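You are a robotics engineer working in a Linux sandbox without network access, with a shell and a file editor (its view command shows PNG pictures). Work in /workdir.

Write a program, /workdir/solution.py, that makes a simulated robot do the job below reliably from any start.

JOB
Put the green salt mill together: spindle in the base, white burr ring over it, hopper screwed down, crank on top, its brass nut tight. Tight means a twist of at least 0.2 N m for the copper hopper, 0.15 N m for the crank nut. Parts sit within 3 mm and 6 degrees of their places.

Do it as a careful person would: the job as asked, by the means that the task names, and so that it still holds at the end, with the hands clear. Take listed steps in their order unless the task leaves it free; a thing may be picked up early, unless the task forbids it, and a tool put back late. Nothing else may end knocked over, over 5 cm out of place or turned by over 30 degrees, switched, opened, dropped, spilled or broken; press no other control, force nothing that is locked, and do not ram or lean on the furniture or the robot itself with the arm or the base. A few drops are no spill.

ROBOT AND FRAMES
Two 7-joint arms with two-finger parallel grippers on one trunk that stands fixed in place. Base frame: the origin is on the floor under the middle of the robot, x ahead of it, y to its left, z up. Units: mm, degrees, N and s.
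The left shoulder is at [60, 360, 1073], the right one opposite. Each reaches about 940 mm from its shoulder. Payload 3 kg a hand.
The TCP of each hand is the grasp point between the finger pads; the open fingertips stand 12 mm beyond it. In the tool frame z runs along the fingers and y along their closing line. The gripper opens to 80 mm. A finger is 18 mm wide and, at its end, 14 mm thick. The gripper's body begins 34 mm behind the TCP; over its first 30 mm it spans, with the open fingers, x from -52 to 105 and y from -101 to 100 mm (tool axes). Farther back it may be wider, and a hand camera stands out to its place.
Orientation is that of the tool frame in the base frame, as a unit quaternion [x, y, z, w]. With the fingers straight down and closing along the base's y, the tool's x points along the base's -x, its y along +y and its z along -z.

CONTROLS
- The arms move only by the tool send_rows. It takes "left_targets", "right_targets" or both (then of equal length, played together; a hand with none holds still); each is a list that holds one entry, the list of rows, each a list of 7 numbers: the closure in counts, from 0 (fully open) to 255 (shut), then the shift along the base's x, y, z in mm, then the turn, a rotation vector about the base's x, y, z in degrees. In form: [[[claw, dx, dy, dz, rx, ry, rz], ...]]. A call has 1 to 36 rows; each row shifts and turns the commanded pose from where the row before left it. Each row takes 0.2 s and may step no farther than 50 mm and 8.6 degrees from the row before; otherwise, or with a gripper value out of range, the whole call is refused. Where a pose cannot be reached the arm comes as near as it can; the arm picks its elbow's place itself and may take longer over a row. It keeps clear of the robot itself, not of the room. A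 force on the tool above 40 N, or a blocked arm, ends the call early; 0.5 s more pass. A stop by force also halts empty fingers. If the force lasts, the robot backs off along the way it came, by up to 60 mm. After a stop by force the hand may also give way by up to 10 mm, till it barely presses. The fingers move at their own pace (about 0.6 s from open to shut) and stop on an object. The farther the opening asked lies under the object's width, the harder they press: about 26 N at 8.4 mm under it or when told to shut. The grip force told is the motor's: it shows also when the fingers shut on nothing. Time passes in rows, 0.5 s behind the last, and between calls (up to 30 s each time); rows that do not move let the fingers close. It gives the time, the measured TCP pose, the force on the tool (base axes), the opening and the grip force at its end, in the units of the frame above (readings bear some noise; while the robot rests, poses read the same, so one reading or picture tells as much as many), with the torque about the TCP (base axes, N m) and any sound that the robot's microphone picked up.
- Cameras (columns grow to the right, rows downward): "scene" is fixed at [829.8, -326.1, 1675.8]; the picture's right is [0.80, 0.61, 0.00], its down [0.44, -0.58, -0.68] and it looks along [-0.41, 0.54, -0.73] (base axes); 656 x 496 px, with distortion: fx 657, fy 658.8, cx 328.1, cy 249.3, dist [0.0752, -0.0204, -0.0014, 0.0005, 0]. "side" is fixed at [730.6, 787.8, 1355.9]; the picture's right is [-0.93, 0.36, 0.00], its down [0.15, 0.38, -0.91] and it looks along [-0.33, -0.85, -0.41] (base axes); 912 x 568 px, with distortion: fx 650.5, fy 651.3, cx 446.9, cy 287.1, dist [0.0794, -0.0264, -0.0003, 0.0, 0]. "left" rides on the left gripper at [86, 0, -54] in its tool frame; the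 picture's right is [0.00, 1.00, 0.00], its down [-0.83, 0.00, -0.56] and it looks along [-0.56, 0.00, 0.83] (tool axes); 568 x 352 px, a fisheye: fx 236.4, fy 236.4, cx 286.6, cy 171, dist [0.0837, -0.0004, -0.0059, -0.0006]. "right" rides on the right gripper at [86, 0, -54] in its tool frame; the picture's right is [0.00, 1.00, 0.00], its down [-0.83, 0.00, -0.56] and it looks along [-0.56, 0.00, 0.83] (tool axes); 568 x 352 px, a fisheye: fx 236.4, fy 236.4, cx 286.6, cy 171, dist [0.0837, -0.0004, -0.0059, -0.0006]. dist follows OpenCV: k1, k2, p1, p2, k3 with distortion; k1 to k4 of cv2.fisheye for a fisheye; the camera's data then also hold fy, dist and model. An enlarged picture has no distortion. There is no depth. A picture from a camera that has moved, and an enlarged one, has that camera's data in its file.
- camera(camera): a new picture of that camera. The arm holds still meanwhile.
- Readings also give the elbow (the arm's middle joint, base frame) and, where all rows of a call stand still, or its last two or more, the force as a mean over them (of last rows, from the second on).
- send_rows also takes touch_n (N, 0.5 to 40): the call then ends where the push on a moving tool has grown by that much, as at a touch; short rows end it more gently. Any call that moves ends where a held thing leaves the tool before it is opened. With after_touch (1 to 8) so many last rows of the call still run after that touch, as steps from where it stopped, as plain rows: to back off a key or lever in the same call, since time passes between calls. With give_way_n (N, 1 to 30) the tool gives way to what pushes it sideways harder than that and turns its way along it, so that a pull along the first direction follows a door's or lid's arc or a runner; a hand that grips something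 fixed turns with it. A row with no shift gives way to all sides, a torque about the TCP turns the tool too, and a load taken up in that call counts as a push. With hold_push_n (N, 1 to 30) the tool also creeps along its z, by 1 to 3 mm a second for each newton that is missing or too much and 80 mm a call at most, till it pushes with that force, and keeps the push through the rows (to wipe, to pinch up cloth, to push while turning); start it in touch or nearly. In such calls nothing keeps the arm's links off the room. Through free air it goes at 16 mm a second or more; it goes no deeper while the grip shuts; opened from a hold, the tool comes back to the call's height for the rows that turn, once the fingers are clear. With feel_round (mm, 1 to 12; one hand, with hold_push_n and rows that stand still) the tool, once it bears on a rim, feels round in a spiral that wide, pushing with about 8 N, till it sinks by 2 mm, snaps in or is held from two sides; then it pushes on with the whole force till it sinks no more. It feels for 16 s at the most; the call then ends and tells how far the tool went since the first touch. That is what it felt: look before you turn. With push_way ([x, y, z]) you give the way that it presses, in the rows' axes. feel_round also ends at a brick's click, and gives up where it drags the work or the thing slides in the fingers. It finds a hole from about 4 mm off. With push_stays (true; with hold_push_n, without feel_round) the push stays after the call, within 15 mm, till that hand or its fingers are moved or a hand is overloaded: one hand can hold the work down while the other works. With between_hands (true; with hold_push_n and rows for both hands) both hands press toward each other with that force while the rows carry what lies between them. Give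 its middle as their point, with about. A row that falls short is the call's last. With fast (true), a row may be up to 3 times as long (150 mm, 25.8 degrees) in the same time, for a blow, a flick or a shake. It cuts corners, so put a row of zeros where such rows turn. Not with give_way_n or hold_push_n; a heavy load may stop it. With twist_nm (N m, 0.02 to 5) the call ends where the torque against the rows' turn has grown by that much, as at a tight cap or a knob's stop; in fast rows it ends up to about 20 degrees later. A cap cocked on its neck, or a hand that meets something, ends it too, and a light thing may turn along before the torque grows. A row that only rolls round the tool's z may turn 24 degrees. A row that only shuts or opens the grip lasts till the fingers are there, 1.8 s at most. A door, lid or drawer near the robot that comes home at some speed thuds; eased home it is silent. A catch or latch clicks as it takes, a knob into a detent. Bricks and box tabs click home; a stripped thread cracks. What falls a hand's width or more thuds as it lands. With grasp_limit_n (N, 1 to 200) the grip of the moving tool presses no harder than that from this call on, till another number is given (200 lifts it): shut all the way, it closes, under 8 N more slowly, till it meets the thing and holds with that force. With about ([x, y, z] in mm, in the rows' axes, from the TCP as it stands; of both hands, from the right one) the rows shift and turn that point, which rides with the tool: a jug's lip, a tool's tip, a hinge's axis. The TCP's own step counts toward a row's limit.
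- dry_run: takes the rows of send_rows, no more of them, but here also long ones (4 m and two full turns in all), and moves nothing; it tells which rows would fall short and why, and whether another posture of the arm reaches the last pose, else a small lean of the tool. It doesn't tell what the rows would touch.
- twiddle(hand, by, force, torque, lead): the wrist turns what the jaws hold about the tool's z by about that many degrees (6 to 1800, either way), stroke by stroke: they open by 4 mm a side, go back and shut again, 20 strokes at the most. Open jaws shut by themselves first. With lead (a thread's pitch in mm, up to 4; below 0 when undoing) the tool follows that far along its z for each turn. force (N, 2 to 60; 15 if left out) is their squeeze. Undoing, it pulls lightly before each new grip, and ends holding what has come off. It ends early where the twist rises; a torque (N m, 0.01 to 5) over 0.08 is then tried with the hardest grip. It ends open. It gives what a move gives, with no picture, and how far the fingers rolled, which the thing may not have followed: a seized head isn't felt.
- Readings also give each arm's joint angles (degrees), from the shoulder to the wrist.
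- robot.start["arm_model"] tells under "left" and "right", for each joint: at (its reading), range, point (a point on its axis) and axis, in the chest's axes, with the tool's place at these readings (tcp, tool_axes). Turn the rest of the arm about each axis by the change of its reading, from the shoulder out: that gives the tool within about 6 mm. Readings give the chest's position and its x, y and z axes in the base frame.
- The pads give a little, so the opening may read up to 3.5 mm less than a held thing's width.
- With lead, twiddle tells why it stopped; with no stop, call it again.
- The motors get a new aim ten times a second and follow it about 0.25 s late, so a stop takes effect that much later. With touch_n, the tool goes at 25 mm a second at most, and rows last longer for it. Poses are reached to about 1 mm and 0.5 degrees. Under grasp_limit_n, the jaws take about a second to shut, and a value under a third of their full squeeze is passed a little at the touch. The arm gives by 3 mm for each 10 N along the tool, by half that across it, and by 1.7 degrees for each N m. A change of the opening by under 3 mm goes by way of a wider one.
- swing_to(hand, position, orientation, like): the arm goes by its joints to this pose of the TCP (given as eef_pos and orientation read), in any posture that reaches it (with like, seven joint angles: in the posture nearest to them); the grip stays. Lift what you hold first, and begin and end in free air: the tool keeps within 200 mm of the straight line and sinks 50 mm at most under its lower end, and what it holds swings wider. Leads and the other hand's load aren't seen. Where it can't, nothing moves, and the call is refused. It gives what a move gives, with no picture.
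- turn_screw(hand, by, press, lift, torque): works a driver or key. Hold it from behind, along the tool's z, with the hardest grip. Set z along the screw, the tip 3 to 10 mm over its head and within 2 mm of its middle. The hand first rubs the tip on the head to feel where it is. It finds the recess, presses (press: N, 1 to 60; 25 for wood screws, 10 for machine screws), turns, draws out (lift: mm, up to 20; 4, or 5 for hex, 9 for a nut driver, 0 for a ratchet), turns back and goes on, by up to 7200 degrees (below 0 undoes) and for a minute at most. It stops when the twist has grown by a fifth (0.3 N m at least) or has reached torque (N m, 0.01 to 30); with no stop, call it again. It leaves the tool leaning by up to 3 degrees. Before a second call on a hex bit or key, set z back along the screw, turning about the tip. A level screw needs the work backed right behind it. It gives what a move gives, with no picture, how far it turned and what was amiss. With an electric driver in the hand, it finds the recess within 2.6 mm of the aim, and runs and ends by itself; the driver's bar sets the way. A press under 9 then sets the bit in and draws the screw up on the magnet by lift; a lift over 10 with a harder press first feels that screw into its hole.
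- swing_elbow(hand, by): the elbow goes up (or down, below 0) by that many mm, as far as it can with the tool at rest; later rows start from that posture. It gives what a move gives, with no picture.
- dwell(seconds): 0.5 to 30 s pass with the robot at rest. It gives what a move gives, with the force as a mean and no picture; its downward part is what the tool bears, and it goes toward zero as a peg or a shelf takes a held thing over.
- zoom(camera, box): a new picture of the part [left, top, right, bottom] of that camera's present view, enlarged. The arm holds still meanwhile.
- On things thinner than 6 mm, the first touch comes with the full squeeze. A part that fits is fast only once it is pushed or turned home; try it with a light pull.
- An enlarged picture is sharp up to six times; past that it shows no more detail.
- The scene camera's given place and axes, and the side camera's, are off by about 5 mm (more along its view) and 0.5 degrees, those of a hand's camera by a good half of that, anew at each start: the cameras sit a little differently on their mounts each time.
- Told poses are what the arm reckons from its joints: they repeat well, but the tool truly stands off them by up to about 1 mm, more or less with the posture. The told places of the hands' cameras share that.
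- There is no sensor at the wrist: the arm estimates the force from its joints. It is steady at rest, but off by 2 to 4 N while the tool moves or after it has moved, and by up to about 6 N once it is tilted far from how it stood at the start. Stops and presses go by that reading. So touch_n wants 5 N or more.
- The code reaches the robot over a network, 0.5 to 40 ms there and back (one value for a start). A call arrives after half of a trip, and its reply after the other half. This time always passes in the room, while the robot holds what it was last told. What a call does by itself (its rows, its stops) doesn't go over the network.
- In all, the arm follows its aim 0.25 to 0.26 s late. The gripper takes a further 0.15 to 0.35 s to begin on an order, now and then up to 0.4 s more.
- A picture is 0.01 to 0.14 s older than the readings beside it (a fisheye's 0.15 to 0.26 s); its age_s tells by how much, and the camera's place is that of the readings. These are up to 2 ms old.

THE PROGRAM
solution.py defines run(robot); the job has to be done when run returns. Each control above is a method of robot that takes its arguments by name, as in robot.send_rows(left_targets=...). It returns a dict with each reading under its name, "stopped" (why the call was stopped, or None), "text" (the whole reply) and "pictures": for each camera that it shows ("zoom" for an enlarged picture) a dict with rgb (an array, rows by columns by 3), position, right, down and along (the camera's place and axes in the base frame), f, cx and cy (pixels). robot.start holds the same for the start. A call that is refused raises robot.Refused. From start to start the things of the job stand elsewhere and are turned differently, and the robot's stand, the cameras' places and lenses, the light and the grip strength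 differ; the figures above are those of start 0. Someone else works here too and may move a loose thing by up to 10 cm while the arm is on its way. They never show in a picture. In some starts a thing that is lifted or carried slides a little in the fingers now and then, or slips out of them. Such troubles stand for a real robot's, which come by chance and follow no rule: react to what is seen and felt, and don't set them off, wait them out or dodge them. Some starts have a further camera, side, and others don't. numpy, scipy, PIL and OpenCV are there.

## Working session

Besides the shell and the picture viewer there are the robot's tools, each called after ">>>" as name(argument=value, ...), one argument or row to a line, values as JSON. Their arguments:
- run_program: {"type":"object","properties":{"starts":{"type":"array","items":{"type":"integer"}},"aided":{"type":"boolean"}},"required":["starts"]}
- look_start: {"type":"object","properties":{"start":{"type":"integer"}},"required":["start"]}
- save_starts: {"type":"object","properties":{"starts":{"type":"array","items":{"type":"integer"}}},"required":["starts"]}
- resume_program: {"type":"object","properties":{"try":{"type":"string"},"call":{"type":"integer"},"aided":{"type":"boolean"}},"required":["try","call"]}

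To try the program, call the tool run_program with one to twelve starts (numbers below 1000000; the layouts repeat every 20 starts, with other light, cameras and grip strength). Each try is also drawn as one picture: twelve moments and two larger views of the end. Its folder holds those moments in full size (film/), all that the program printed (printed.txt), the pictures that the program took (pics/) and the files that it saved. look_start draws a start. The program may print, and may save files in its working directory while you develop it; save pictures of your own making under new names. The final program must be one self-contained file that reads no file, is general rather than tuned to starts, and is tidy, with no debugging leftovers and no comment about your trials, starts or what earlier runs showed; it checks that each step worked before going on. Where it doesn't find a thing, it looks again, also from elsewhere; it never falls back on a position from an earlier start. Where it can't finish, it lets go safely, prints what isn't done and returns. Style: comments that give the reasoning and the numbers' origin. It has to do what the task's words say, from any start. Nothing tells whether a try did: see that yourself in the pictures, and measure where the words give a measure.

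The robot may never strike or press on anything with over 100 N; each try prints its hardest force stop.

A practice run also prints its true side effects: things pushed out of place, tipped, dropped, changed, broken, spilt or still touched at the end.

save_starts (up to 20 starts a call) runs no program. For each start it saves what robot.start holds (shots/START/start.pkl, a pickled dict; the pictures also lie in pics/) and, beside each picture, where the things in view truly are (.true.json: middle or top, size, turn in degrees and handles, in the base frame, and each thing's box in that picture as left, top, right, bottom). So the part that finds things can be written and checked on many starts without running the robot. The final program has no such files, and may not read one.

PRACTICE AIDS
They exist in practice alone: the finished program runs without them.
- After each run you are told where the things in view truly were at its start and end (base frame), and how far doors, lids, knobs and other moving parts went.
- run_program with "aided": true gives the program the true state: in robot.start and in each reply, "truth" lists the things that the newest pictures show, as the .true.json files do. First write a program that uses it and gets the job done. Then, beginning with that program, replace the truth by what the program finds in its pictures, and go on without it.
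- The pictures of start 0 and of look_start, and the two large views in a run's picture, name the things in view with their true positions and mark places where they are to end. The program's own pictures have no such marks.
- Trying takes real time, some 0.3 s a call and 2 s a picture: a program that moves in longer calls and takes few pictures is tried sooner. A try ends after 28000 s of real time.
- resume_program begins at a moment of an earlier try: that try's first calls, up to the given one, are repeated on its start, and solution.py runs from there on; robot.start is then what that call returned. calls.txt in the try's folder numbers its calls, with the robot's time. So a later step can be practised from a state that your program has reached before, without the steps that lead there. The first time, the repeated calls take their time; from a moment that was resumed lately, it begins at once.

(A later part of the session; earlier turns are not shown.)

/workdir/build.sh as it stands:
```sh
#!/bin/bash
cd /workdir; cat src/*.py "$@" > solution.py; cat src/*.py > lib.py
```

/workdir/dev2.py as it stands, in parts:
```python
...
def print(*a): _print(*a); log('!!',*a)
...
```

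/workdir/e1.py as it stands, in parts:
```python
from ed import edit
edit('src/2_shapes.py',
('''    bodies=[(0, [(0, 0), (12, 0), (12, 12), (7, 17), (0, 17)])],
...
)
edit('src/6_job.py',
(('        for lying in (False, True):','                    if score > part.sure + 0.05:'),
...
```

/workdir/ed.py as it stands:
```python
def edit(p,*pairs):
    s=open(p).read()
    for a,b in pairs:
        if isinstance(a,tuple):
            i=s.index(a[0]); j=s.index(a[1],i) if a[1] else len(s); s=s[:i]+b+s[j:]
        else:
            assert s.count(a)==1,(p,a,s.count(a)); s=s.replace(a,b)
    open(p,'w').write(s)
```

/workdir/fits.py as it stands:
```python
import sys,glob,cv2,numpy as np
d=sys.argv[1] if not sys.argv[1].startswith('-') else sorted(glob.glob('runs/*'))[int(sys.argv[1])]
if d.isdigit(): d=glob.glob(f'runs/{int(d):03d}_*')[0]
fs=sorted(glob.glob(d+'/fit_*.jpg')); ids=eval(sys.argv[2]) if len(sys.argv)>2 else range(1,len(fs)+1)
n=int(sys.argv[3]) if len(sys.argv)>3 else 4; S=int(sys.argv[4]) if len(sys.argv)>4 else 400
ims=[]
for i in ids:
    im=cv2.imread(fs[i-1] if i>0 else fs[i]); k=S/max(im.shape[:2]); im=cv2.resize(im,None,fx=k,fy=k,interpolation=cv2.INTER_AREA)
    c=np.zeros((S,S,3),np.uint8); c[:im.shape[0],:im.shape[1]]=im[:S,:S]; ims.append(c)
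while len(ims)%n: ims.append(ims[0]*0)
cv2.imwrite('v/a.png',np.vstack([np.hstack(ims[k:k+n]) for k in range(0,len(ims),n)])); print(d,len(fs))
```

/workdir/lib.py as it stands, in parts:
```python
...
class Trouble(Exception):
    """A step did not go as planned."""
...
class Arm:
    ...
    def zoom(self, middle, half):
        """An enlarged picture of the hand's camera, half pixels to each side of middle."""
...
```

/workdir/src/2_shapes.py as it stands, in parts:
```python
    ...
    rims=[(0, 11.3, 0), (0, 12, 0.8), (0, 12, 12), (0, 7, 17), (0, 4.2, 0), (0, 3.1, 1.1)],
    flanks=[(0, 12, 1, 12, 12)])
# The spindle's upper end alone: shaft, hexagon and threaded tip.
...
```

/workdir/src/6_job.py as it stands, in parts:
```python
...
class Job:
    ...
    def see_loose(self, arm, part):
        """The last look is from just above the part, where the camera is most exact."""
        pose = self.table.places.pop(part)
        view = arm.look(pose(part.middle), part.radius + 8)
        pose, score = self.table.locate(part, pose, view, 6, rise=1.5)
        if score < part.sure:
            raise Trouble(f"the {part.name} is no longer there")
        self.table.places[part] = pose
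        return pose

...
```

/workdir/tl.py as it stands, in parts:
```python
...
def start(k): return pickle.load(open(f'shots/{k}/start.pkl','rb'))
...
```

View /workdir/v/a.png

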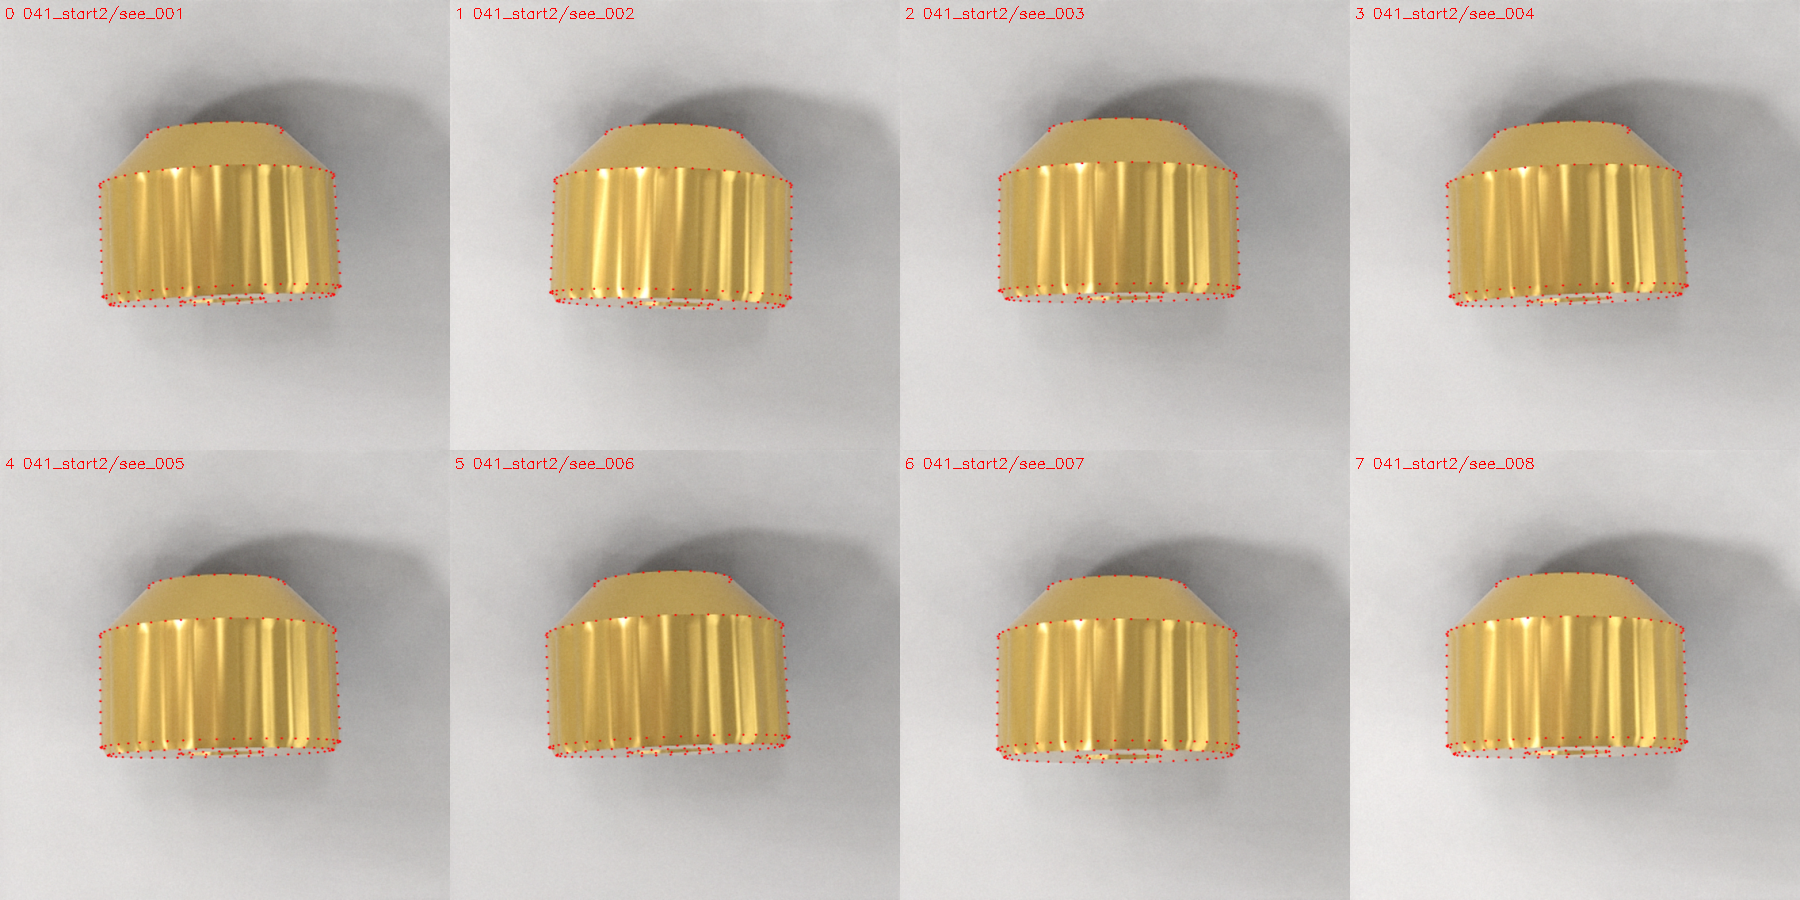

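```bash
cd /workdir && python3 - <<'E'
from ed import edit
edit('src/2_shapes.py',('flanks=[(0, 12, 1, 12, 12)])','flanks=[(0, 12, 1, 12, 12), (0, 12, 12, 7, 17)])'))
edit('src/6_job.py',
('''        if score < part.sure:
            raise Trouble(f"the {part.name} is no longer there")''','''        if score < part.sure - 0.1:
            self.table.bumps.append(arm.pose)
            raise Trouble(f"the {part.name} is no longer there")'''))
E
./build.sh dev2.py res.py; python3 off.py see_loose nut '0[34]*' | cut -c1-70 | tail -14;  python3 off.py see_held nut '0[34]*' | cut -c1-70
```

```text
039/7:029 nut      e=[0.8, -0.2, -0.2] tilt 0/0.0 s=0.89 [0.89] 
039/8:029 nut      e=[0.4, 0.4, -0.0] tilt 0/0.0 s=0.83 [0.83] 
040/11:029 nut      e=[-0.1, -0.5, 0.2] tilt 0/0.0 s=0.86 [0.86] 
040/17:026 nut      e=[-0.2, 0.0, -0.4] tilt 0/0.0 s=0.86 [0.86] 
040/2:034 nut      e=[0.7, 0.2, -0.1] tilt 0/0.0 s=0.83 [0.83] 
040/9:033 nut      e=[-0.4, -1.0, -0.1] tilt 0/0.0 s=0.91 [0.91] 
041/2:001 nut      e=[0.3, 0.4, 0.4] tilt 135/135.0 s=0.54 [0.54] 
041/2:002 nut      e=[0.2, 0.4, 0.1] tilt 135/135.0 s=0.54 [0.54] 
041/2:003 nut      e=[-0.1, 0.6, 0.3] tilt 135/135.0 s=0.53 [0.53] 
041/2:004 nut      e=[0.1, 0.3, 0.3] tilt 135/135.0 s=0.55 [0.55] 
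041/2:005 nut      e=[0.2, 0.5, 0.4] tilt 135/135.0 s=0.54 [0.54] 
041/2:006 nut      e=[0.3, 0.5, 0.4] tilt 135/135.0 s=0.55 [0.55] 
041/2:007 nut      e=[0.2, 0.2, 0.0] tilt 135/135.0 s=0.55 [0.55] 
041/2:008 nut      e=[-0.0, 0.5, 0.3] tilt 135/135.0 s=0.56 [0.56] 
033/0:032 nut      e=[-0.4, 0.1, 0.2] tilt 0/0.5 s=0.79 [0.8, 0.79, 0.
033/3:035 nut      e=[-0.3, -0.1, 0.5] tilt 0/0.4 s=0.81 [0.81, 0.81, 
038/5:031 nut      e=[-0.3, -0.3, -0.5] tilt 0/0.5 s=0.83 [0.82, 0.83,
038/6:030 nut      e=[-0.8, -0.4, 0.4] tilt 0/0.1 s=0.85 [0.85, 0.85, 
039/7:030 nut      e=[0.1, 0.4, 0.2] tilt 0/0.2 s=0.83 [0.81, 0.83, 0.
039/8:030 nut      e=[-0.1, -0.2, 0.5] tilt 0/0.7 s=0.84 [0.84, 0.84, 
040/11:030 nut      e=[-0.1, -0.1, 0.6] tilt 0/0.6 s=0.78 [0.77, 0.78,
040/17:027 nut      e=[-0.1, 0.6, 0.5] tilt 0/0.1 s=0.78 [0.78, 0.78, 
040/9:034 nut      e=[0.3, -0.6, 0.6] tilt 0/0.1 s=0.77 [0.76, 0.77, 0
```

>>> resume_program(
  try="040_start2",
  call=384,
  aided=true,
)

```text
start 2: the program ran to its end; ended at 1246 s after 311 calls; force stops 0; side effects: sm block was pushed out of place; picture: runs/042_start2/film.png
truly, at the start (base frame, mm): salt mill base middle [488.0, 90.0, 953.0], turned -97.0 degrees; burr spindle middle [434.0, 160.0, 928.0], turned -85.0 degrees; burr ring middle [546.0, -53.0, 929.0], turned 55.0 degrees; mill crank middle [426.0, 271.0, 937.0], turned 86.0 degrees; copper hopper middle [457.0, -93.0, 955.0], turned -55.0 degrees; crank nut middle [569.0, 316.0, 926.0], turned -123.0 degrees; spindle block middle [507.0, 230.0, 928.0], turned -96.0 degrees; cooling rack middle [755.0, 440.0, 927.0], turned -90.0 degrees; dinner plate middle [745.0, 80.0, 930.0], turned -90.0 degrees
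truly, at the end (base frame, mm): salt mill base middle [488.0, 90.0, 953.0], turned -110.0 degrees; burr spindle middle [488.0, 90.0, 1019.0], turned -110.0 degrees; mill crank middle [516.0, 57.0, 1073.0], turned -50.0 degrees; copper hopper middle [488.0, 90.0, 1015.0], turned -128.0 degrees; crank nut middle [516.0, 341.0, 930.0], turned 30.0 degrees
truly, parts that move: end drawer slides from 0 (shut) to 400 (open) mm: 0 at the start, 0 to 0 on the way, 0 at the end; linen drawer slides from 0 (shut) to 400 (open) mm: 0 at the start, 0 to 0 on the way, 0 at the end
nut: as it is held, the nut cannot be brought to the mill
nut: as it is held, the nut cannot be brought to the mill
nut: as it is held, the nut cannot be brought to the mill
nut: the nut slipped out of the fingers
nut: the nut cannot be made out in the hand
nut: the nut cannot be made out in the hand
nut: the nut cannot be made out in the hand
nut: the spindle's end cannot be made out
Gave up the nut could not be mounted
```

```bash
cd /workdir && grep -v "cand \| review \| identify \|touch_n': 10} .*| *$" runs/042_start2/log.txt | cut -c1-210 | sed -n 4,110p
```

```text
[720.8 cpu 1] go_to_lookout
[725.2 cpu 8] mount nut
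[725.2 cpu 8] pick nut
[725.2 cpu 8] plan_grasp nut
    -> left [583.8, 334.2, 934.5] yaw 39 tilt -30
[739.4 cpu 9] plan_grasp nut
    -> left [582.6, 334.2, 932.1] yaw -136 tilt -0
    truth [('drawer', [575.0, 586.0, 770.0], None, None)]
    fit#7 see_loose NUT [577.9, 330.4, 934.6] ax[31.7, 28.2] down yaw131.9 s=0.54 moved [-0.1, 0.7, -0.4]
    [772.6] left send_rows {'touch_n': 7} -> [582.7, 335.0, 931.1] yaw -138 tilt 0 w=39.8 gf=0.1 F=[-0.2, 0.8, 1.2] Tz=0.03 | 
    [774.1] left send_rows {'grasp_limit_n': 200} -> [582.8, 335.0, 931.2] yaw -138 tilt 0 w=23.0 gf=40.1 F=[-0.3, 0.3, 1.9] Tz=0.05 | 
[775.3 cpu 10] insert left
!! nut: as it is held, the nut cannot be brought to the mill
[775.3 cpu 10] recover
[785.9 cpu 10] put_down left
    [803.4] left send_rows {'touch_n': 8} -> [436.5, -34.8, 1069.5] yaw -150 tilt 45 w=23.0 gf=40.2 F=[1.0, 1.2, 0.2] Tz=0.19 | 
    [811.1] left send_rows {'touch_n': 8} -> [435.9, -34.8, 960.9] yaw -150 tilt 45 w=22.8 gf=39.8 F=[0.1, 1.6, 0.0] Tz=0.02 | 
    [814.0] left send_rows {'touch_n': 8} -> [436.1, -35.0, 932.9] yaw -150 tilt 45 w=22.8 gf=39.9 F=[0.3, 1.1, 1.6] Tz=0.26 | stopped in row 12 (left hand): the force on the tool changed by as much as was aske
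[815.1 cpu 12] pick nut
[815.1 cpu 12] plan_grasp nut
    -> left [437.7, -34.3, 933.5] yaw 30 tilt -15
    truth [('nut', [458.0, -22.0, 926.0], -16.0, 180), ('drawer', [575.0, 128.0, 770.0], None, None)]
[829.4 cpu 14] plan_grasp nut
    -> left [456.4, -24.4, 934.5] yaw -135 tilt -42
    fit#10 see_loose NUT [458.4, -21.8, 935.8] ax[0.0, -0.0] down yaw31.3 s=0.52 moved [0.3, 0.9, 0.8]
    [857.8] left send_rows {'touch_n': 7} -> [456.5, -24.1, 934.6] yaw -135 tilt 42 w=39.8 gf=0.1 F=[-0.3, 0.2, 2.2] Tz=0.19 | 
    [859.5] left send_rows {'grasp_limit_n': 200} -> [456.6, -24.1, 934.6] yaw -135 tilt 42 w=23.0 gf=39.9 F=[-0.8, -0.4, 2.2] Tz=0.25 | 
[860.6 cpu 16] insert left
!! nut: as it is held, the nut cannot be brought to the mill
[860.6 cpu 16] recover
[872.4 cpu 16] put_down left
    [889.6] left send_rows {'touch_n': 8} -> [461.0, 344.8, 1038.6] yaw -60 tilt 24 w=22.8 gf=40.2 F=[0.6, 1.2, 0.8] Tz=0.13 | 
    [897.5] left send_rows {'touch_n': 8} -> [460.9, 344.8, 936.3] yaw -60 tilt 24 w=22.8 gf=39.8 F=[-0.4, 0.2, 1.1] Tz=-0.08 | stopped in row 36 (left hand): the force on the tool changed by as much as was ask
[898.6 cpu 19] pick nut
[898.6 cpu 19] plan_grasp nut
    -> left [465.0, 338.9, 934.5] yaw -35 tilt -42
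    truth [('nut', [475.0, 323.0, 926.0], 43.0, 180)]
[910.2 cpu 21] plan_grasp nut
    -> left [476.6, 321.7, 934.5] yaw -30 tilt -42
    truth [('drawer', [575.0, 586.0, 770.0], None, None)]
    fit#14 see_loose NUT [474.9, 323.4, 936.6] ax[-0.0, -0.0] down yaw-46.5 s=0.53 moved [0.3, 0.6, 1.6]
    [932.0] left send_rows {'touch_n': 7} -> [476.9, 322.4, 936.1] yaw -30 tilt 42 w=39.8 gf=0.0 F=[-2.8, -1.7, 4.1] Tz=-0.1 | 
    [933.5] left send_rows {'grasp_limit_n': 200} -> [476.9, 322.4, 936.1] yaw -30 tilt 42 w=22.5 gf=40.4 F=[-2.7, -1.8, 3.5] Tz=-0.17 | 
[934.6 cpu 23] insert left
!! nut: as it is held, the nut cannot be brought to the mill
[934.6 cpu 23] recover
[946.4 cpu 23] put_down left
    [957.7] left send_rows {'touch_n': 8} -> [485.2, 345.2, 1101.6] yaw -60 tilt 24 w=0.0 gf=30.9 F=[0.6, 2.1, 1.6] Tz=0.1 | heard: thud / stopped in row 17 (left hand): the held thing left the tool; the comman
!! nut: the nut slipped out of the fingers
[957.7 cpu 26] recover
[961.7 cpu 26] pick nut
[961.7 cpu 26] plan_grasp nut
    -> left [489.2, 338.0, 934.5] yaw -60 tilt -42
    truth [('nut', [532.0, -39.0, 930.0], -114.0, 90), ('block', [503.0, 213.0, 928.0], -130.0, 0), ('drawer', [575.0, 128.0, 770.0], None, None)]
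[970.9 cpu 31] go_to_lookout
[980.9 cpu 33] plan_grasp nut
    -> left [529.9, -40.8, 934.5] yaw -154 tilt -42
[992.3 cpu 33] plan_grasp nut
    -> left [530.0, -39.9, 934.5] yaw -154 tilt -42
    fit#20 see_loose NUT [539.9, -42.0, 929.3] ax[-65.5, 24.5] side yaw-114.5 s=0.57 moved [0.5, 0.1, -0.7]
    [1007.8] left send_rows {'touch_n': 7} -> [530.8, -39.8, 933.3] yaw -155 tilt 42 w=75.0 gf=0.1 F=[-0.4, 0.9, 1.5] Tz=0.21 | 
    [1009.8] left send_rows {'grasp_limit_n': 200} -> [530.8, -39.8, 933.4] yaw -155 tilt 42 w=23.2 gf=39.8 F=[-0.7, 1.2, 1.6] Tz=0.19 | 
[1010.9 cpu 34] insert left
[1028.2 cpu 34] see_held left
    truth [('nut', [478.0, 123.0, 1136.0], 98.0, 51)]
    fit#21 see_held NUT [479.7, 122.8, 1127.1] ax[-0.3, -0.2] up yaw15.2 s=0.12 moved [0.2, 0.0, 0.0]
    fit#22 see_held NUT [479.7, 122.8, 1127.1] ax[-0.4, -0.2] up yaw15.2 s=0.12 moved [0.0, -0.0, 0.0]
    fit#23 see_held NUT [478.5, 126.9, 1127.8] ax[5.5, -22.0] up yaw15.2 s=0.15 moved [-0.9, 4.2, 6.2]
    fit#24 see_held NUT [478.9, 126.1, 1128.2] ax[5.1, -20.2] up yaw15.2 s=0.18 moved [0.3, -0.8, 0.3]
    fit#25 see_held NUT [479.8, 121.0, 1129.8] ax[6.3, -25.0] up yaw15.2 s=0.21 moved [0.3, -1.8, 8.2]
    fit#26 see_held NUT [479.8, 120.4, 1129.9] ax[6.2, -24.8] up yaw15.2 s=0.24 moved [-0.0, -0.6, 0.1]
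!! nut: the nut cannot be made out in the hand
[1029.5 cpu 35] recover
[1033.1 cpu 35] insert left
[1035.7 cpu 35] see_held left
    truth [('nut', [478.0, 123.0, 1135.0], 98.0, 51)]
    fit#27 see_held NUT [480.0, 123.0, 1126.7] ax[-0.3, 0.3] up yaw15.1 s=0.11 moved [0.2, 0.0, 0.1]
    fit#28 see_held NUT [480.1, 122.5, 1126.9] ax[-0.3, 0.2] up yaw15.1 s=0.12 moved [0.1, -0.5, 0.2]
    fit#29 see_held NUT [478.4, 128.2, 1128.3] ax[5.4, -20.9] up yaw15.1 s=0.17 moved [-1.4, 5.3, 7.2]
    fit#30 see_held NUT [478.3, 128.7, 1128.3] ax[5.3, -20.5] up yaw15.1 s=0.17 moved [-0.2, 0.5, -0.1]
    fit#31 see_held NUT [480.2, 121.4, 1129.3] ax[6.3, -24.6] up yaw15.1 s=0.21 moved [0.3, -1.5, 8.1]
    fit#32 see_held NUT [480.2, 121.4, 1129.3] ax[6.3, -24.6] up yaw15.1 s=0.21 moved [0.0, -0.0, 0.0]
!! nut: the nut cannot be made out in the hand
[1037.0 cpu 35] recover
[1040.5 cpu 35] insert left
[1043.1 cpu 35] see_held left
    truth [('nut', [478.0, 121.0, 1135.0], 99.0, 58)]
    fit#33 see_held NUT [478.0, 121.8, 1125.7] ax[-0.3, -0.2] up yaw14.7 s=0.12 moved [-1.3, 0.3, -0.7]
    fit#34 see_held NUT [477.8, 122.4, 1126.3] ax[-0.3, -0.2] up yaw14.7 s=0.10 moved [-0.2, 0.6, 0.6]
    fit#35 see_held NUT [478.4, 124.9, 1127.1] ax[3.7, -15.8] up yaw14.7 s=0.20 moved [-0.9, 3.4, 6.2]
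    fit#36 see_held NUT [478.7, 124.2, 1127.1] ax[3.2, -13.9] up yaw14.7 s=0.18 moved [0.3, -0.7, 0.1]
    fit#37 see_held NUT [479.5, 121.6, 1128.9] ax[5.6, -23.2] up yaw14.7 s=0.26 moved [0.2, 0.1, 8.0]
    fit#38 see_held NUT [479.5, 122.2, 1128.7] ax[5.6, -23.2] up yaw14.7 s=0.25 moved [-0.0, 0.6, -0.2]
!! nut: the nut cannot be made out in the hand
[1044.4 cpu 36] recover
[1048.0 cpu 36] put_down left
    [1061.8] left send_rows {'touch_n': 8} -> [489.0, 363.5, 1064.9] yaw -60 tilt 42 w=22.8 gf=40.0 F=[-2.2, -1.6, 2.3] Tz=0.03 | 
    [1069.5] left send_rows {'touch_n': 8} -> [488.8, 363.7, 957.0] yaw -60 tilt 42 w=22.5 gf=40.2 F=[-2.8, -2.7, 2.7] Tz=-0.33 | 
    [1072.0] left send_rows {'touch_n': 8} -> [488.6, 363.1, 933.6] yaw -60 tilt 42 w=16.8 gf=40.2 F=[-1.7, -1.4, 2.2] Tz=-0.09 | stopped in row 10 (left hand): the force on the tool changed by as much as was a
[1073.4 cpu 38] pick nut
[1073.4 cpu 38] plan_grasp nut
    -> left [488.5, 363.3, 934.5] yaw -60 tilt -30
    truth [('nut', [491.0, 359.0, 930.0], -60.0, 90), ('drawer', [575.0, 586.0, 770.0], None, None)]
[1083.2 cpu 42] go_to_lookout
[1092.5 cpu 55] go_to_lookout
[1108.8 cpu 67] go_to_lookout
[1128.6 cpu 74] go_to_lookout
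```

View /workdir/runs/042_start2/film.png

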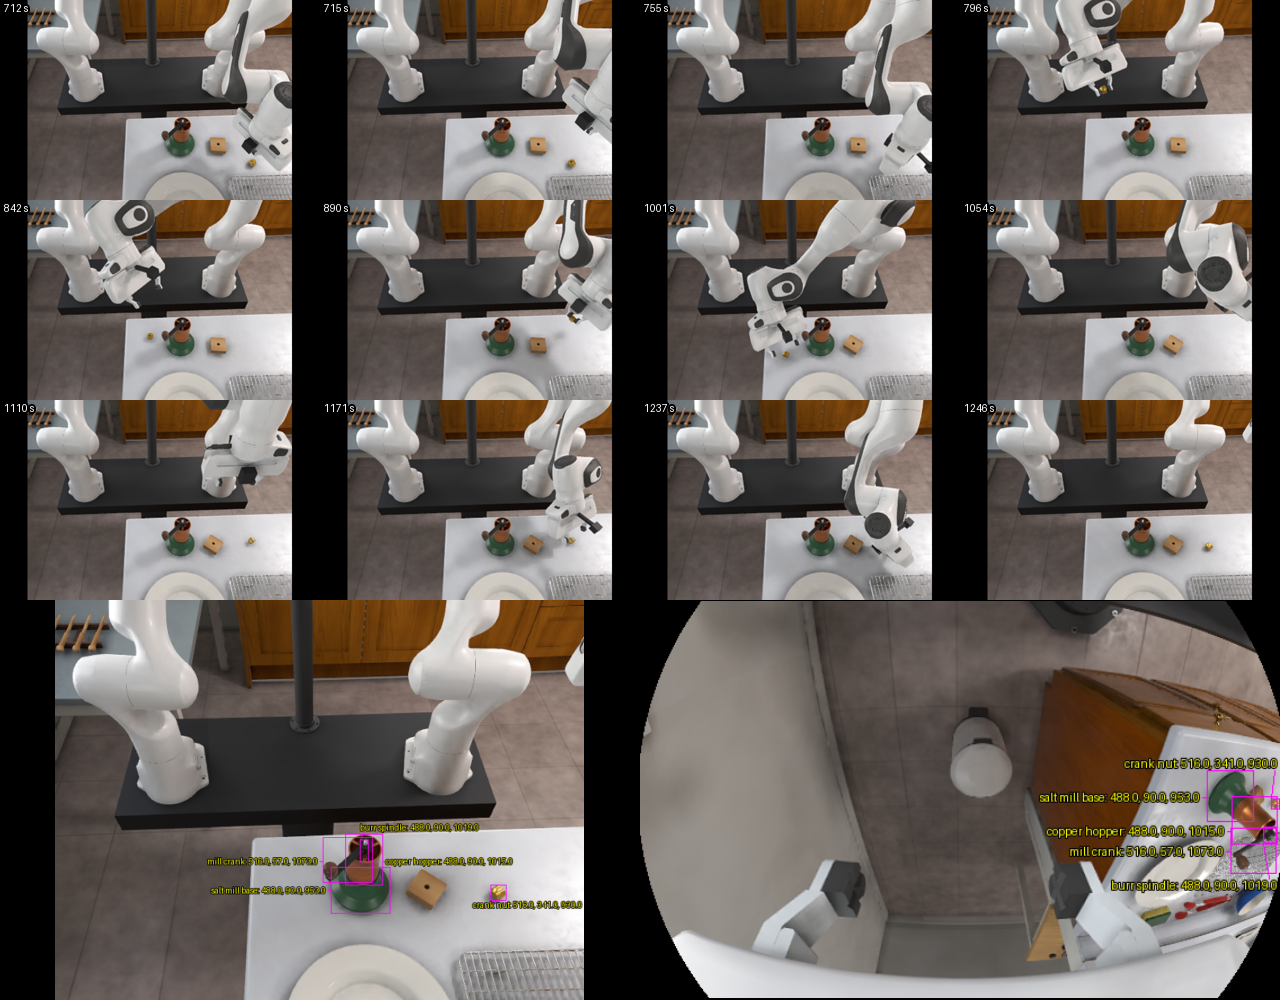

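```bash
cd /workdir && grep -n " 81[0-9]\.[0-9] s" runs/042_start2/calls.txt | head -8; cat > x1.py <<'E'


def run(robot):
    import pickle
    L=[]
    def snap(tag):
        robot.dwell(seconds=0.6)
        r=robot.zoom(camera='left',box=[230,170,350,290]); L.append(dict(rgb=r['pictures']['zoom']['rgb'],tag=tag))
        print(tag,[(t['centre'],t.get('yaw'),t.get('tilt')) for t in r.get('truth',[]) if 'nut' in t['name']])
    snap('held')
    r=robot.send_rows(left_targets=[[[128,0,0,0,0,0,0]]*2]); print(r['left_width'],r['left_eef_pos']); snap('open'); snap('later')
    robot.send_rows(left_targets=[[[128,0,0,10,0,0,0]]*2]); snap('up')
    pickle.dump(L,open('log.pkl','wb'))
E
./build.sh x1.py
```

```text
459:459 811.1 s send_rows
460:460 814.0 s send_rows
461:461 815.1 s send_rows
462:462 815.6 s dry_run
463:463 815.6 s dry_run
464:464 816.9 s send_rows
```

>>> resume_program(
  try="042_start2",
  call=460,
  aided=true,
)

```text
start 2: the program ran to its end; ended at 821 s after 10 calls; force stops 0; side effects: none; picture: runs/043_start2/film.png
truly, at the start (base frame, mm): salt mill base middle [488.0, 90.0, 953.0], turned -97.0 degrees; burr spindle middle [434.0, 160.0, 928.0], turned -85.0 degrees; burr ring middle [546.0, -53.0, 929.0], turned 55.0 degrees; mill crank middle [426.0, 271.0, 937.0], turned 86.0 degrees; copper hopper middle [457.0, -93.0, 955.0], turned -55.0 degrees; crank nut middle [569.0, 316.0, 926.0], turned -123.0 degrees; spindle block middle [507.0, 230.0, 928.0], turned -96.0 degrees; cooling rack middle [755.0, 440.0, 927.0], turned -90.0 degrees; dinner plate middle [745.0, 80.0, 930.0], turned -90.0 degrees
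truly, at the end (base frame, mm): salt mill base middle [488.0, 90.0, 953.0], turned -110.0 degrees; burr spindle middle [488.0, 90.0, 1019.0], turned -110.0 degrees; mill crank middle [516.0, 57.0, 1073.0], turned -50.0 degrees; copper hopper middle [488.0, 90.0, 1015.0], turned -128.0 degrees; crank nut middle [438.0, -38.0, 930.0], turned -60.0 degrees; spindle block middle [507.0, 230.0, 928.0], turned -96.0 degrees; end drawer middle [575.0, 128.0, 770.0], slid to 0.0 (shut 0.0, open 400.0); dinner plate middle [745.0, 80.0, 930.0], turned -90.0 degrees
truly, parts that move: end drawer slides from 0 (shut) to 400 (open) mm: 0 at the start, 0 to 0 on the way, 0 at the end; linen drawer slides from 0 (shut) to 400 (open) mm: 0 at the start, 0 to 0 on the way, 0 at the end
held [([437.0, -35.0, 931.0], -61.0, 89)]
39.8 [436.4, -35.1, 933.0]
open [([438.0, -38.0, 930.0], -60.0, 90)]
later [([438.0, -38.0, 930.0], -60.0, 90)]
up [([438.0, -38.0, 930.0], -60.0, 90)]
```

```bash
cd /workdir && python3 sheet.py runs/043_start2/log.pkl 0,1,2,3 4 400 2>&1 | tail -2; cat sheet.py | head -20
```

```text
import pickle,sys,cv2,numpy as np
L=pickle.load(open(sys.argv[1],'rb')); ids=eval(sys.argv[2]); n=int(sys.argv[3]); S=int(sys.argv[4]) if len(sys.argv)>4 else 500
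ims=[]
for i in ids:
    z=L[i]; im=z['rgb'][...,::-1]; k=S/max(im.shape[:2]); im=cv2.resize(im,None,fx=k,fy=k,interpolation=cv2.INTER_AREA)
    c=np.zeros((S,S,3),np.uint8); c[:im.shape[0],:im.shape[1]]=im[:S,:S]; cv2.putText(c,f"{i} {z.get('tag','')}",(4,18),0,.55,(0,0,255),1); ims.append(c)
while len(ims)%n: ims.append(ims[0]*0)
cv2.imwrite('v/a.png',np.vstack([np.hstack(ims[k:k+n]) for k in range(0,len(ims),n)]))
```

View /workdir/v/a.png

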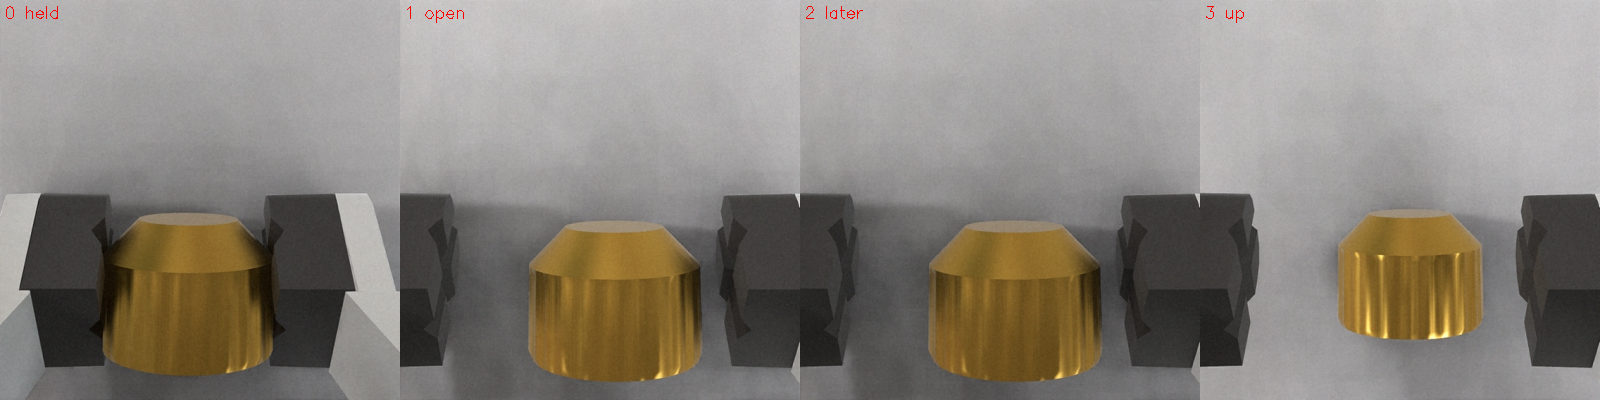

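```bash
cd /workdir && sed -n 464,472p runs/042_start2/calls.txt; cat > x1.py <<'E'


def run(robot):
    def snap(tag):
        r=robot.camera(camera='left')
        print(tag,[(t['centre'],t.get('yaw'),t.get('tilt')) for t in r.get('truth',[]) if 'nut' in t['name']])
    snap('held')
    robot.send_rows(left_targets=[[[128,0,0,0,0,0,0]]*2]); snap('open')
    robot.send_rows(left_targets=[[[0,0,0,0,0,0,0]]*2]); snap('wide')
    for k in range(3): robot.send_rows(left_targets=[[[0,0,0,18,0,0,0]]*2]); snap('up')
E
./build.sh x1.py
```

```text
464 816.9 s send_rows
465 820.7 s send_rows
466 826.4 s send_rows
467 828.1 s send_rows
468 829.4 s dwell
469 829.4 s zoom
470 829.9 s zoom
471 832.4 s dry_run
472 832.4 s dry_run
```

>>> resume_program(
  try="042_start2",
  call=460,
  aided=true,
)

```text
start 2: the program ran to its end; ended at 819 s after 11 calls; force stops 0; side effects: none; picture: runs/044_start2/film.png
truly, at the start (base frame, mm): salt mill base middle [488.0, 90.0, 953.0], turned -97.0 degrees; burr spindle middle [434.0, 160.0, 928.0], turned -85.0 degrees; burr ring middle [546.0, -53.0, 929.0], turned 55.0 degrees; mill crank middle [426.0, 271.0, 937.0], turned 86.0 degrees; copper hopper middle [457.0, -93.0, 955.0], turned -55.0 degrees; crank nut middle [569.0, 316.0, 926.0], turned -123.0 degrees; spindle block middle [507.0, 230.0, 928.0], turned -96.0 degrees; cooling rack middle [755.0, 440.0, 927.0], turned -90.0 degrees; dinner plate middle [745.0, 80.0, 930.0], turned -90.0 degrees
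truly, at the end (base frame, mm): salt mill base middle [488.0, 90.0, 953.0], turned -110.0 degrees; burr spindle middle [488.0, 90.0, 1019.0], turned -110.0 degrees; mill crank middle [516.0, 57.0, 1073.0], turned -50.0 degrees; copper hopper middle [488.0, 90.0, 1015.0], turned -128.0 degrees; crank nut middle [439.0, -40.0, 930.0], turned -59.0 degrees; spindle block middle [507.0, 230.0, 928.0], turned -96.0 degrees; end drawer middle [575.0, 128.0, 770.0], slid to 0.0 (shut 0.0, open 400.0); dinner plate middle [745.0, 80.0, 930.0], turned -90.0 degrees
truly, parts that move: end drawer slides from 0 (shut) to 400 (open) mm: 0 at the start, 0 to 0 on the way, 0 at the end
held [([437.0, -35.0, 931.0], -61.0, 89)]
open [([439.0, -40.0, 930.0], -59.0, 90)]
wide [([439.0, -40.0, 930.0], -59.0, 90)]
up [([439.0, -40.0, 930.0], -59.0, 90)]
up [([439.0, -40.0, 930.0], -59.0, 90)]
up [([439.0, -40.0, 930.0], -59.0, 90)]
```

```bash
cd /workdir && cat > x1.py <<'E'


def run(robot):
    def snap(tag):
        r=robot.camera(camera='left')
        print(tag,r['pictures']['left'].get('age_s'),[(t['centre'],t.get('yaw'),t.get('tilt')) for t in r.get('truth',[]) if 'nut' in t['name']])
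    print(robot.start['text'][:600]); snap('now'); robot.dwell(seconds=1); snap('later')
E
./build.sh x1.py
```

```text
(no output)
```

>>> resume_program(
  try="042_start2",
  call=461,
  aided=true,
)

```text
start 2: the program ran to its end; ended at 817 s after 3 calls; force stops 0; side effects: none; picture: runs/045_start2/film.png
truly, at the start (base frame, mm): salt mill base middle [488.0, 90.0, 953.0], turned -97.0 degrees; burr spindle middle [434.0, 160.0, 928.0], turned -85.0 degrees; burr ring middle [546.0, -53.0, 929.0], turned 55.0 degrees; mill crank middle [426.0, 271.0, 937.0], turned 86.0 degrees; copper hopper middle [457.0, -93.0, 955.0], turned -55.0 degrees; crank nut middle [569.0, 316.0, 926.0], turned -123.0 degrees; spindle block middle [507.0, 230.0, 928.0], turned -96.0 degrees; cooling rack middle [755.0, 440.0, 927.0], turned -90.0 degrees; dinner plate middle [745.0, 80.0, 930.0], turned -90.0 degrees
truly, at the end (base frame, mm): salt mill base middle [488.0, 90.0, 953.0], turned -110.0 degrees; burr spindle middle [488.0, 90.0, 1019.0], turned -110.0 degrees; mill crank middle [516.0, 57.0, 1073.0], turned -50.0 degrees; copper hopper middle [488.0, 90.0, 1015.0], turned -128.0 degrees; crank nut middle [439.0, -40.0, 930.0], turned -59.0 degrees; end drawer middle [575.0, 128.0, 770.0], slid to 0.0 (shut 0.0, open 400.0); spindle block middle [507.0, 230.0, 928.0], turned -96.0 degrees; dinner plate middle [745.0, 80.0, 930.0], turned -90.0 degrees
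truly, parts that move: end drawer slides from 0 (shut) to 400 (open) mm: 0 at the start, 0 to 0 on the way, 0 at the end
time_s: 815.1
left_eef_pos: [436.4, -35.1, 933.0]
left_orientation: [0.893, 0.24, 0.368, -0.097]
left_wrist_force: [0.3, 1.7, 1.8]
left_mean force: [0.16, 1.6, 1.72]
left_ft_torque: [-0.09, 0.07, 0.27]
left_width: 39.8
left_grip_force: 0.0
left_joint angles: [0.6, 26.1, 61.3, 125.3, -75.1, 72.7, -44.0]
left_elbow: [234.0, 285.9, 1339.8]
right_eef_pos: [330.0, -499.9, 1220.1]
right_orientation: [0.001, 1.0, 0.0, -0.001]
right_wrist_force: [2.1, -1.9, 0.4]
right_mean force: [2.0, -1.93, 0.44]
right_ft_torque: [0.17, 0.43, 0.02]
right_width: 80.0
right_grip_force: 0.1
right_joint angles: [-7.2, -
now 0.22 [([439.0, -40.0, 930.0], -59.0, 90)]
later 0.224 [([439.0, -40.0, 930.0], -59.0, 90)]
```

>>> resume_program(
  try="042_start2",
  call=465,
  aided=true,
)

```text
start 2: the program ran to its end; ended at 822 s after 3 calls; force stops 0; side effects: none; picture: runs/046_start2/film.png
truly, at the start (base frame, mm): salt mill base middle [488.0, 90.0, 953.0], turned -97.0 degrees; burr spindle middle [434.0, 160.0, 928.0], turned -85.0 degrees; burr ring middle [546.0, -53.0, 929.0], turned 55.0 degrees; mill crank middle [426.0, 271.0, 937.0], turned 86.0 degrees; copper hopper middle [457.0, -93.0, 955.0], turned -55.0 degrees; crank nut middle [569.0, 316.0, 926.0], turned -123.0 degrees; spindle block middle [507.0, 230.0, 928.0], turned -96.0 degrees; cooling rack middle [755.0, 440.0, 927.0], turned -90.0 degrees; dinner plate middle [745.0, 80.0, 930.0], turned -90.0 degrees
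truly, at the end (base frame, mm): salt mill base middle [488.0, 90.0, 953.0], turned -110.0 degrees; burr spindle middle [488.0, 90.0, 1019.0], turned -110.0 degrees; burr ring middle [488.0, 91.0, 985.0], turned -67.0 degrees; mill crank middle [516.0, 57.0, 1073.0], turned -50.0 degrees; copper hopper middle [488.0, 90.0, 1015.0], turned -128.0 degrees; crank nut middle [439.0, -40.0, 930.0], turned -59.0 degrees; spindle block middle [507.0, 230.0, 928.0], turned -96.0 degrees; dinner plate middle [745.0, 80.0, 930.0], turned -90.0 degrees
truly, parts that move: end drawer slides from 0 (shut) to 400 (open) mm: 0 at the start, 0 to 0 on the way, 0 at the end
time_s: 820.7
left_eef_pos: [436.5, -35.0, 1176.2]
left_orientation: [0.893, 0.24, 0.368, -0.096]
left_wrist_force: [-1.1, 1.0, -0.6]
left_ft_torque: [0.14, -0.05, 0.1]
left_width: 79.8
left_grip_force: 0.1
left_joint angles: [-9.3, -12.8, 64.1, 116.4, -35.7, 68.6, -82.0]
left_elbow: [37.8, 281.0, 1389.0]
right_eef_pos: [329.9, -500.1, 1220.0]
right_orientation: [0.001, 1.0, 0.0, -0.001]
right_wrist_force: [0.1, -2.1, 1.7]
right_ft_torque: [0.07, 0.04, 0.15]
right_width: 80.0
right_grip_force: 0.1
right_joint angles: [-7.2, -47.5, -13.1, 136.7, -9.6, 90.1, -16.0]
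right_elbow: [-119.0, -356.1, 
now 0.236 [([439.0, -40.0, 930.0], -59.0, 90)]
later 0.217 [([439.0, -40.0, 930.0], -59.0, 90)]
```

>>> resume_program(
  try="042_start2",
  call=468,
  aided=true,
)

```text
start 2: the program ran to its end; ended at 831 s after 3 calls; force stops 0; side effects: none; picture: runs/047_start2/film.png
truly, at the start (base frame, mm): salt mill base middle [488.0, 90.0, 953.0], turned -97.0 degrees; burr spindle middle [434.0, 160.0, 928.0], turned -85.0 degrees; burr ring middle [546.0, -53.0, 929.0], turned 55.0 degrees; mill crank middle [426.0, 271.0, 937.0], turned 86.0 degrees; copper hopper middle [457.0, -93.0, 955.0], turned -55.0 degrees; crank nut middle [569.0, 316.0, 926.0], turned -123.0 degrees; spindle block middle [507.0, 230.0, 928.0], turned -96.0 degrees; cooling rack middle [755.0, 440.0, 927.0], turned -90.0 degrees; dinner plate middle [745.0, 80.0, 930.0], turned -90.0 degrees
truly, at the end (base frame, mm): salt mill base middle [488.0, 90.0, 953.0], turned -110.0 degrees; burr spindle middle [488.0, 90.0, 1019.0], turned -110.0 degrees; mill crank middle [516.0, 57.0, 1073.0], turned -50.0 degrees; copper hopper middle [488.0, 90.0, 1015.0], turned -128.0 degrees; crank nut middle [439.0, -40.0, 930.0], turned -59.0 degrees; spindle block middle [507.0, 230.0, 928.0], turned -96.0 degrees; dinner plate middle [745.0, 80.0, 930.0], turned -90.0 degrees; end drawer middle [575.0, 128.0, 770.0], slid to 0.0 (shut 0.0, open 400.0)
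truly, parts that move: end drawer slides from 0 (shut) to 400 (open) mm: 0 at the start, 0 to 0 on the way, 0 at the end
time_s: 829.5
left_eef_pos: [438.7, -34.8, 1147.5]
left_orientation: [-0.256, 0.957, -0.035, -0.128]
left_wrist_force: [-0.6, 0.0, 3.5]
left_mean force: [-0.74, 0.01, 3.33]
left_ft_torque: [0.0, -0.16, 0.09]
left_width: 79.8
left_grip_force: 0.0
left_joint angles: [-30.0, 0.4, 71.5, 106.8, 14.4, 78.3, 67.8]
left_elbow: [124.0, 306.9, 1388.8]
right_eef_pos: [330.0, -499.9, 1220.1]
right_orientation: [0.0, 1.0, 0.0, -0.001]
right_wrist_force: [0.0, -1.4, 1.4]
right_mean force: [0.07, -1.45, 1.34]
right_ft_torque: [0.12, 0.15, 0.16]
right_width: 80.0
right_grip_force: 0.1
right_joint angles: [-7.
now 0.213 [([439.0, -40.0, 930.0], -59.0, 90)]
later 0.217 [([439.0, -40.0, 930.0], -59.0, 90)]
```

```bash
cd /workdir && awk '/^\[1073/{f=1} f' runs/042_start2/log.txt | grep -v "touch_n': 10} .*| *$\|BLOCK\|wooden" | cut -c1-170 | head -75
```

```text
[1073.4 cpu 38] pick nut
[1073.4 cpu 38] plan_grasp nut
    -> left [488.5, 363.3, 934.5] yaw -60 tilt -30
    truth [('nut', [491.0, 359.0, 930.0], -60.0, 90), ('drawer', [575.0, 586.0, 770.0], None, None)]
    fit#40 review NUT [486.8, 370.0, 930.0] ax[30.4, -59.6] side yaw30.4 s=0.34 moved [3.2, -1.8, 0.0]
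    cand nut tilt (90, 135, 180): [(0.6, [493.0, 361.0])] 2.4s
    fit#41 identify NUT [493.5, 360.1, 935.0] ax[-0.0, -0.0] down yaw-60.6 s=0.33 moved [0.7, -0.7, 0.0]
[1083.2 cpu 42] go_to_lookout
    cand nut tilt (0,): [(0.65, [497.0, 362.0])] 0.6s
    fit#42 identify NUT [497.6, 361.2, 918.0] ax[0.0, 0.0] up yaw47.7 s=0.49 moved [0.7, -0.4, 0.0]
    cand nut tilt (0,): [(0.49, [498.0, 361.0])] 0.3s
    cand nut tilt (90, 135, 180): [(0.55, [493.0, 365.0])] 0.9s
    cand nut tilt (90, 135, 180): [(0.7, [490.0, 354.0]), (0.58, [492.0, 365.0]), (0.53, [339.0, 303.0]), (0.53, [340.0, 259.0])] 7.2s
    fit#43 identify NUT [490.8, 354.8, 935.0] ax[29.0, 31.0] down yaw136.7 s=0.45 moved [0.5, 0.9, 0.0]
    cand nut tilt (0,): [(0.49, [497.0, 362.0])] 0.2s
    cand nut tilt (90, 135, 180): [(0.56, [493.0, 365.0]), (0.45, [491.0, 355.0])] 0.8s
    fit#44 identify NUT [493.7, 364.7, 930.0] ax[-1.7, -88.3] side yaw-1.7 s=0.54 moved [1.7, -0.2, 0.0]
    cand nut tilt (0,): [(0.46, [497.0, 361.0])] 0.3s
    cand nut tilt (90, 135, 180): [(0.54, [493.0, 365.0])] 0.9s
    fit#45 identify NUT [341.5, 308.0, 930.0] ax[66.5, -23.5] side yaw66.5 s=0.43 moved [2.4, 5.5, 0.0]
[1092.5 cpu 55] go_to_lookout
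    cand nut tilt (0,): [(0.61, [495.0, 361.0])] 0.7s
    fit#46 identify NUT [496.0, 360.6, 918.0] ax[0.0, 0.0] up yaw55.9 s=0.40 moved [0.8, 0.1, 0.0]
    cand nut tilt (90, 135, 180): [(0.54, [494.0, 359.0])] 9.1s
    fit#47 identify NUT [491.7, 357.0, 935.0] ax[0.0, -0.0] down yaw55.9 s=0.35 moved [-2.4, -2.1, 0.0]
[1108.8 cpu 67] go_to_lookout
[1128.6 cpu 74] go_to_lookout
    cand nut tilt (0,): [(0.67, [497.0, 359.0])] 0.5s
    fit#48 identify NUT [497.3, 359.4, 918.0] ax[0.0, 0.0] up yaw12.9 s=0.52 moved [-0.0, 0.4, 0.0]
    cand nut tilt (0,): [(0.52, [497.0, 359.0])] 0.2s
    cand nut tilt (90, 135, 180): [(0.52, [488.0, 357.0])] 0.9s
    cand nut tilt (90, 135, 180): [(0.72, [499.0, 361.0]), (0.7, [488.0, 357.0])] 7.7s
    fit#49 identify NUT [498.5, 361.5, 930.0] ax[-60.2, -29.8] side yaw-60.2 s=0.84 moved [-0.1, 0.8, 0.0]
    cand nut tilt (0,): [(0.49, [497.0, 359.0])] 0.2s
    cand nut tilt (90, 135, 180): [(0.54, [499.0, 355.0]), (0.5, [488.0, 356.0])] 0.9s
[1143.4 cpu 85] plan_grasp nut
    -> left [490.1, 356.7, 934.5] yaw -150 tilt -30
    truth [('drawer', [575.0, 128.0, 770.0], None, None), ('drawer', [575.0, 586.0, 770.0], None, None)]
    fit#51 review NUT [499.1, 363.3, 930.0] ax[-59.7, -30.3] side yaw-59.7 s=0.45 moved [0.6, 1.7, 0.0]
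[1162.5 cpu 86] plan_grasp nut
    -> left [490.7, 358.4, 934.5] yaw -150 tilt -30
    truth [('drawer', [575.0, 128.0, 770.0], None, None), ('drawer', [575.0, 586.0, 770.0], None, None)]
    fit#52 see_loose NUT [499.0, 362.7, 929.7] ax[-60.3, -29.7] side yaw-60.3 s=0.58 moved [-0.1, -0.6, -0.3]
    [1183.4] left send_rows {'touch_n': 7} -> [491.0, 358.4, 934.2] yaw -150 tilt 30 w=39.8 gf=0.1 F=[0.2, 0.8, 1.3] Tz=0.17 | 
    [1184.9] left send_rows {'grasp_limit_n': 200} -> [491.0, 358.6, 934.4] yaw -150 tilt 30 w=22.5 gf=39.6 F=[-0.1, 0.5, 1.9] Tz=0.04 | 
[1186.0 cpu 87] insert left
[1205.9 cpu 87] see_held left
    truth [('nut', [477.0, 127.0, 1135.0], 87.0, 1), ('drawer', [575.0, 128.0, 770.0], None, None)]
    fit#53 see_held NUT [476.9, 126.4, 1126.2] ax[0.3, -0.6] up yaw14.9 s=0.59 moved [-0.2, -0.4, -0.2]
    fit#54 see_held NUT [476.9, 126.4, 1126.2] ax[0.4, -0.8] up yaw14.9 s=0.61 moved [-0.0, 0.0, -0.0]
    fit#55 see_held NUT [476.9, 126.5, 1126.2] ax[0.4, -0.9] up yaw14.9 s=0.62 moved [-0.2, -0.3, 5.3]
    fit#56 see_held NUT [476.9, 126.4, 1126.2] ax[0.4, -0.9] up yaw14.9 s=0.62 moved [0.0, -0.1, 0.0]
    held [5.4, 0.1, 8.9] ax[-60.6, 0.0] side yaw90.2
  HELD nut true-est [-0.0, 0.7, 0.3] true-prior [-0.2, 0.2, 0.1] tilt true 1 est 0.9
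    fit#57 see_mill MILL [488.1, 89.5, 918.3] ax[0.0, 0.0] up yaw0.0 s=0.81 moved [0.1, -0.5, 0.3]
    fit#58 see_spindle_end SPINDLE_END [488.5, 89.2, 961.4] ax[0.0, 0.0] up yaw-1.5 s=0.43 moved [0.5, -0.3, 0.1]
!! nut: the spindle's end cannot be made out
[1207.2 cpu 88] recover
!! Gave up the nut could not be mounted
[1213.5 cpu 88] put_down left
    [1229.0] left send_rows {'touch_n': 8} -> [513.4, 338.7, 1048.8] yaw -60 tilt 30 w=22.5 gf=39.9 F=[-1.4, -3.0, 2.4] Tz=0.1 | 
    [1236.7] left send_rows {'touch_n': 8} -> [513.3, 339.3, 941.6] yaw -60 tilt 30 w=22.5 gf=39.9 F=[-1.0, -1.6, 1.7] Tz=0.04 | 
    [1238.2] left send_rows {'touch_n': 8} -> [513.4, 339.1, 934.4] yaw -60 tilt 30 w=22.5 gf=39.3 F=[-1.1, -1.5, 0.9] Tz=0.01 | stopped in row 5 (left hand): the force o
```

```bash
cd /workdir && python3 fits.py runs/042_start2 10,14,20,40,49,51,52,54,57,58 5 360
```

```text
runs/042_start2 58
```

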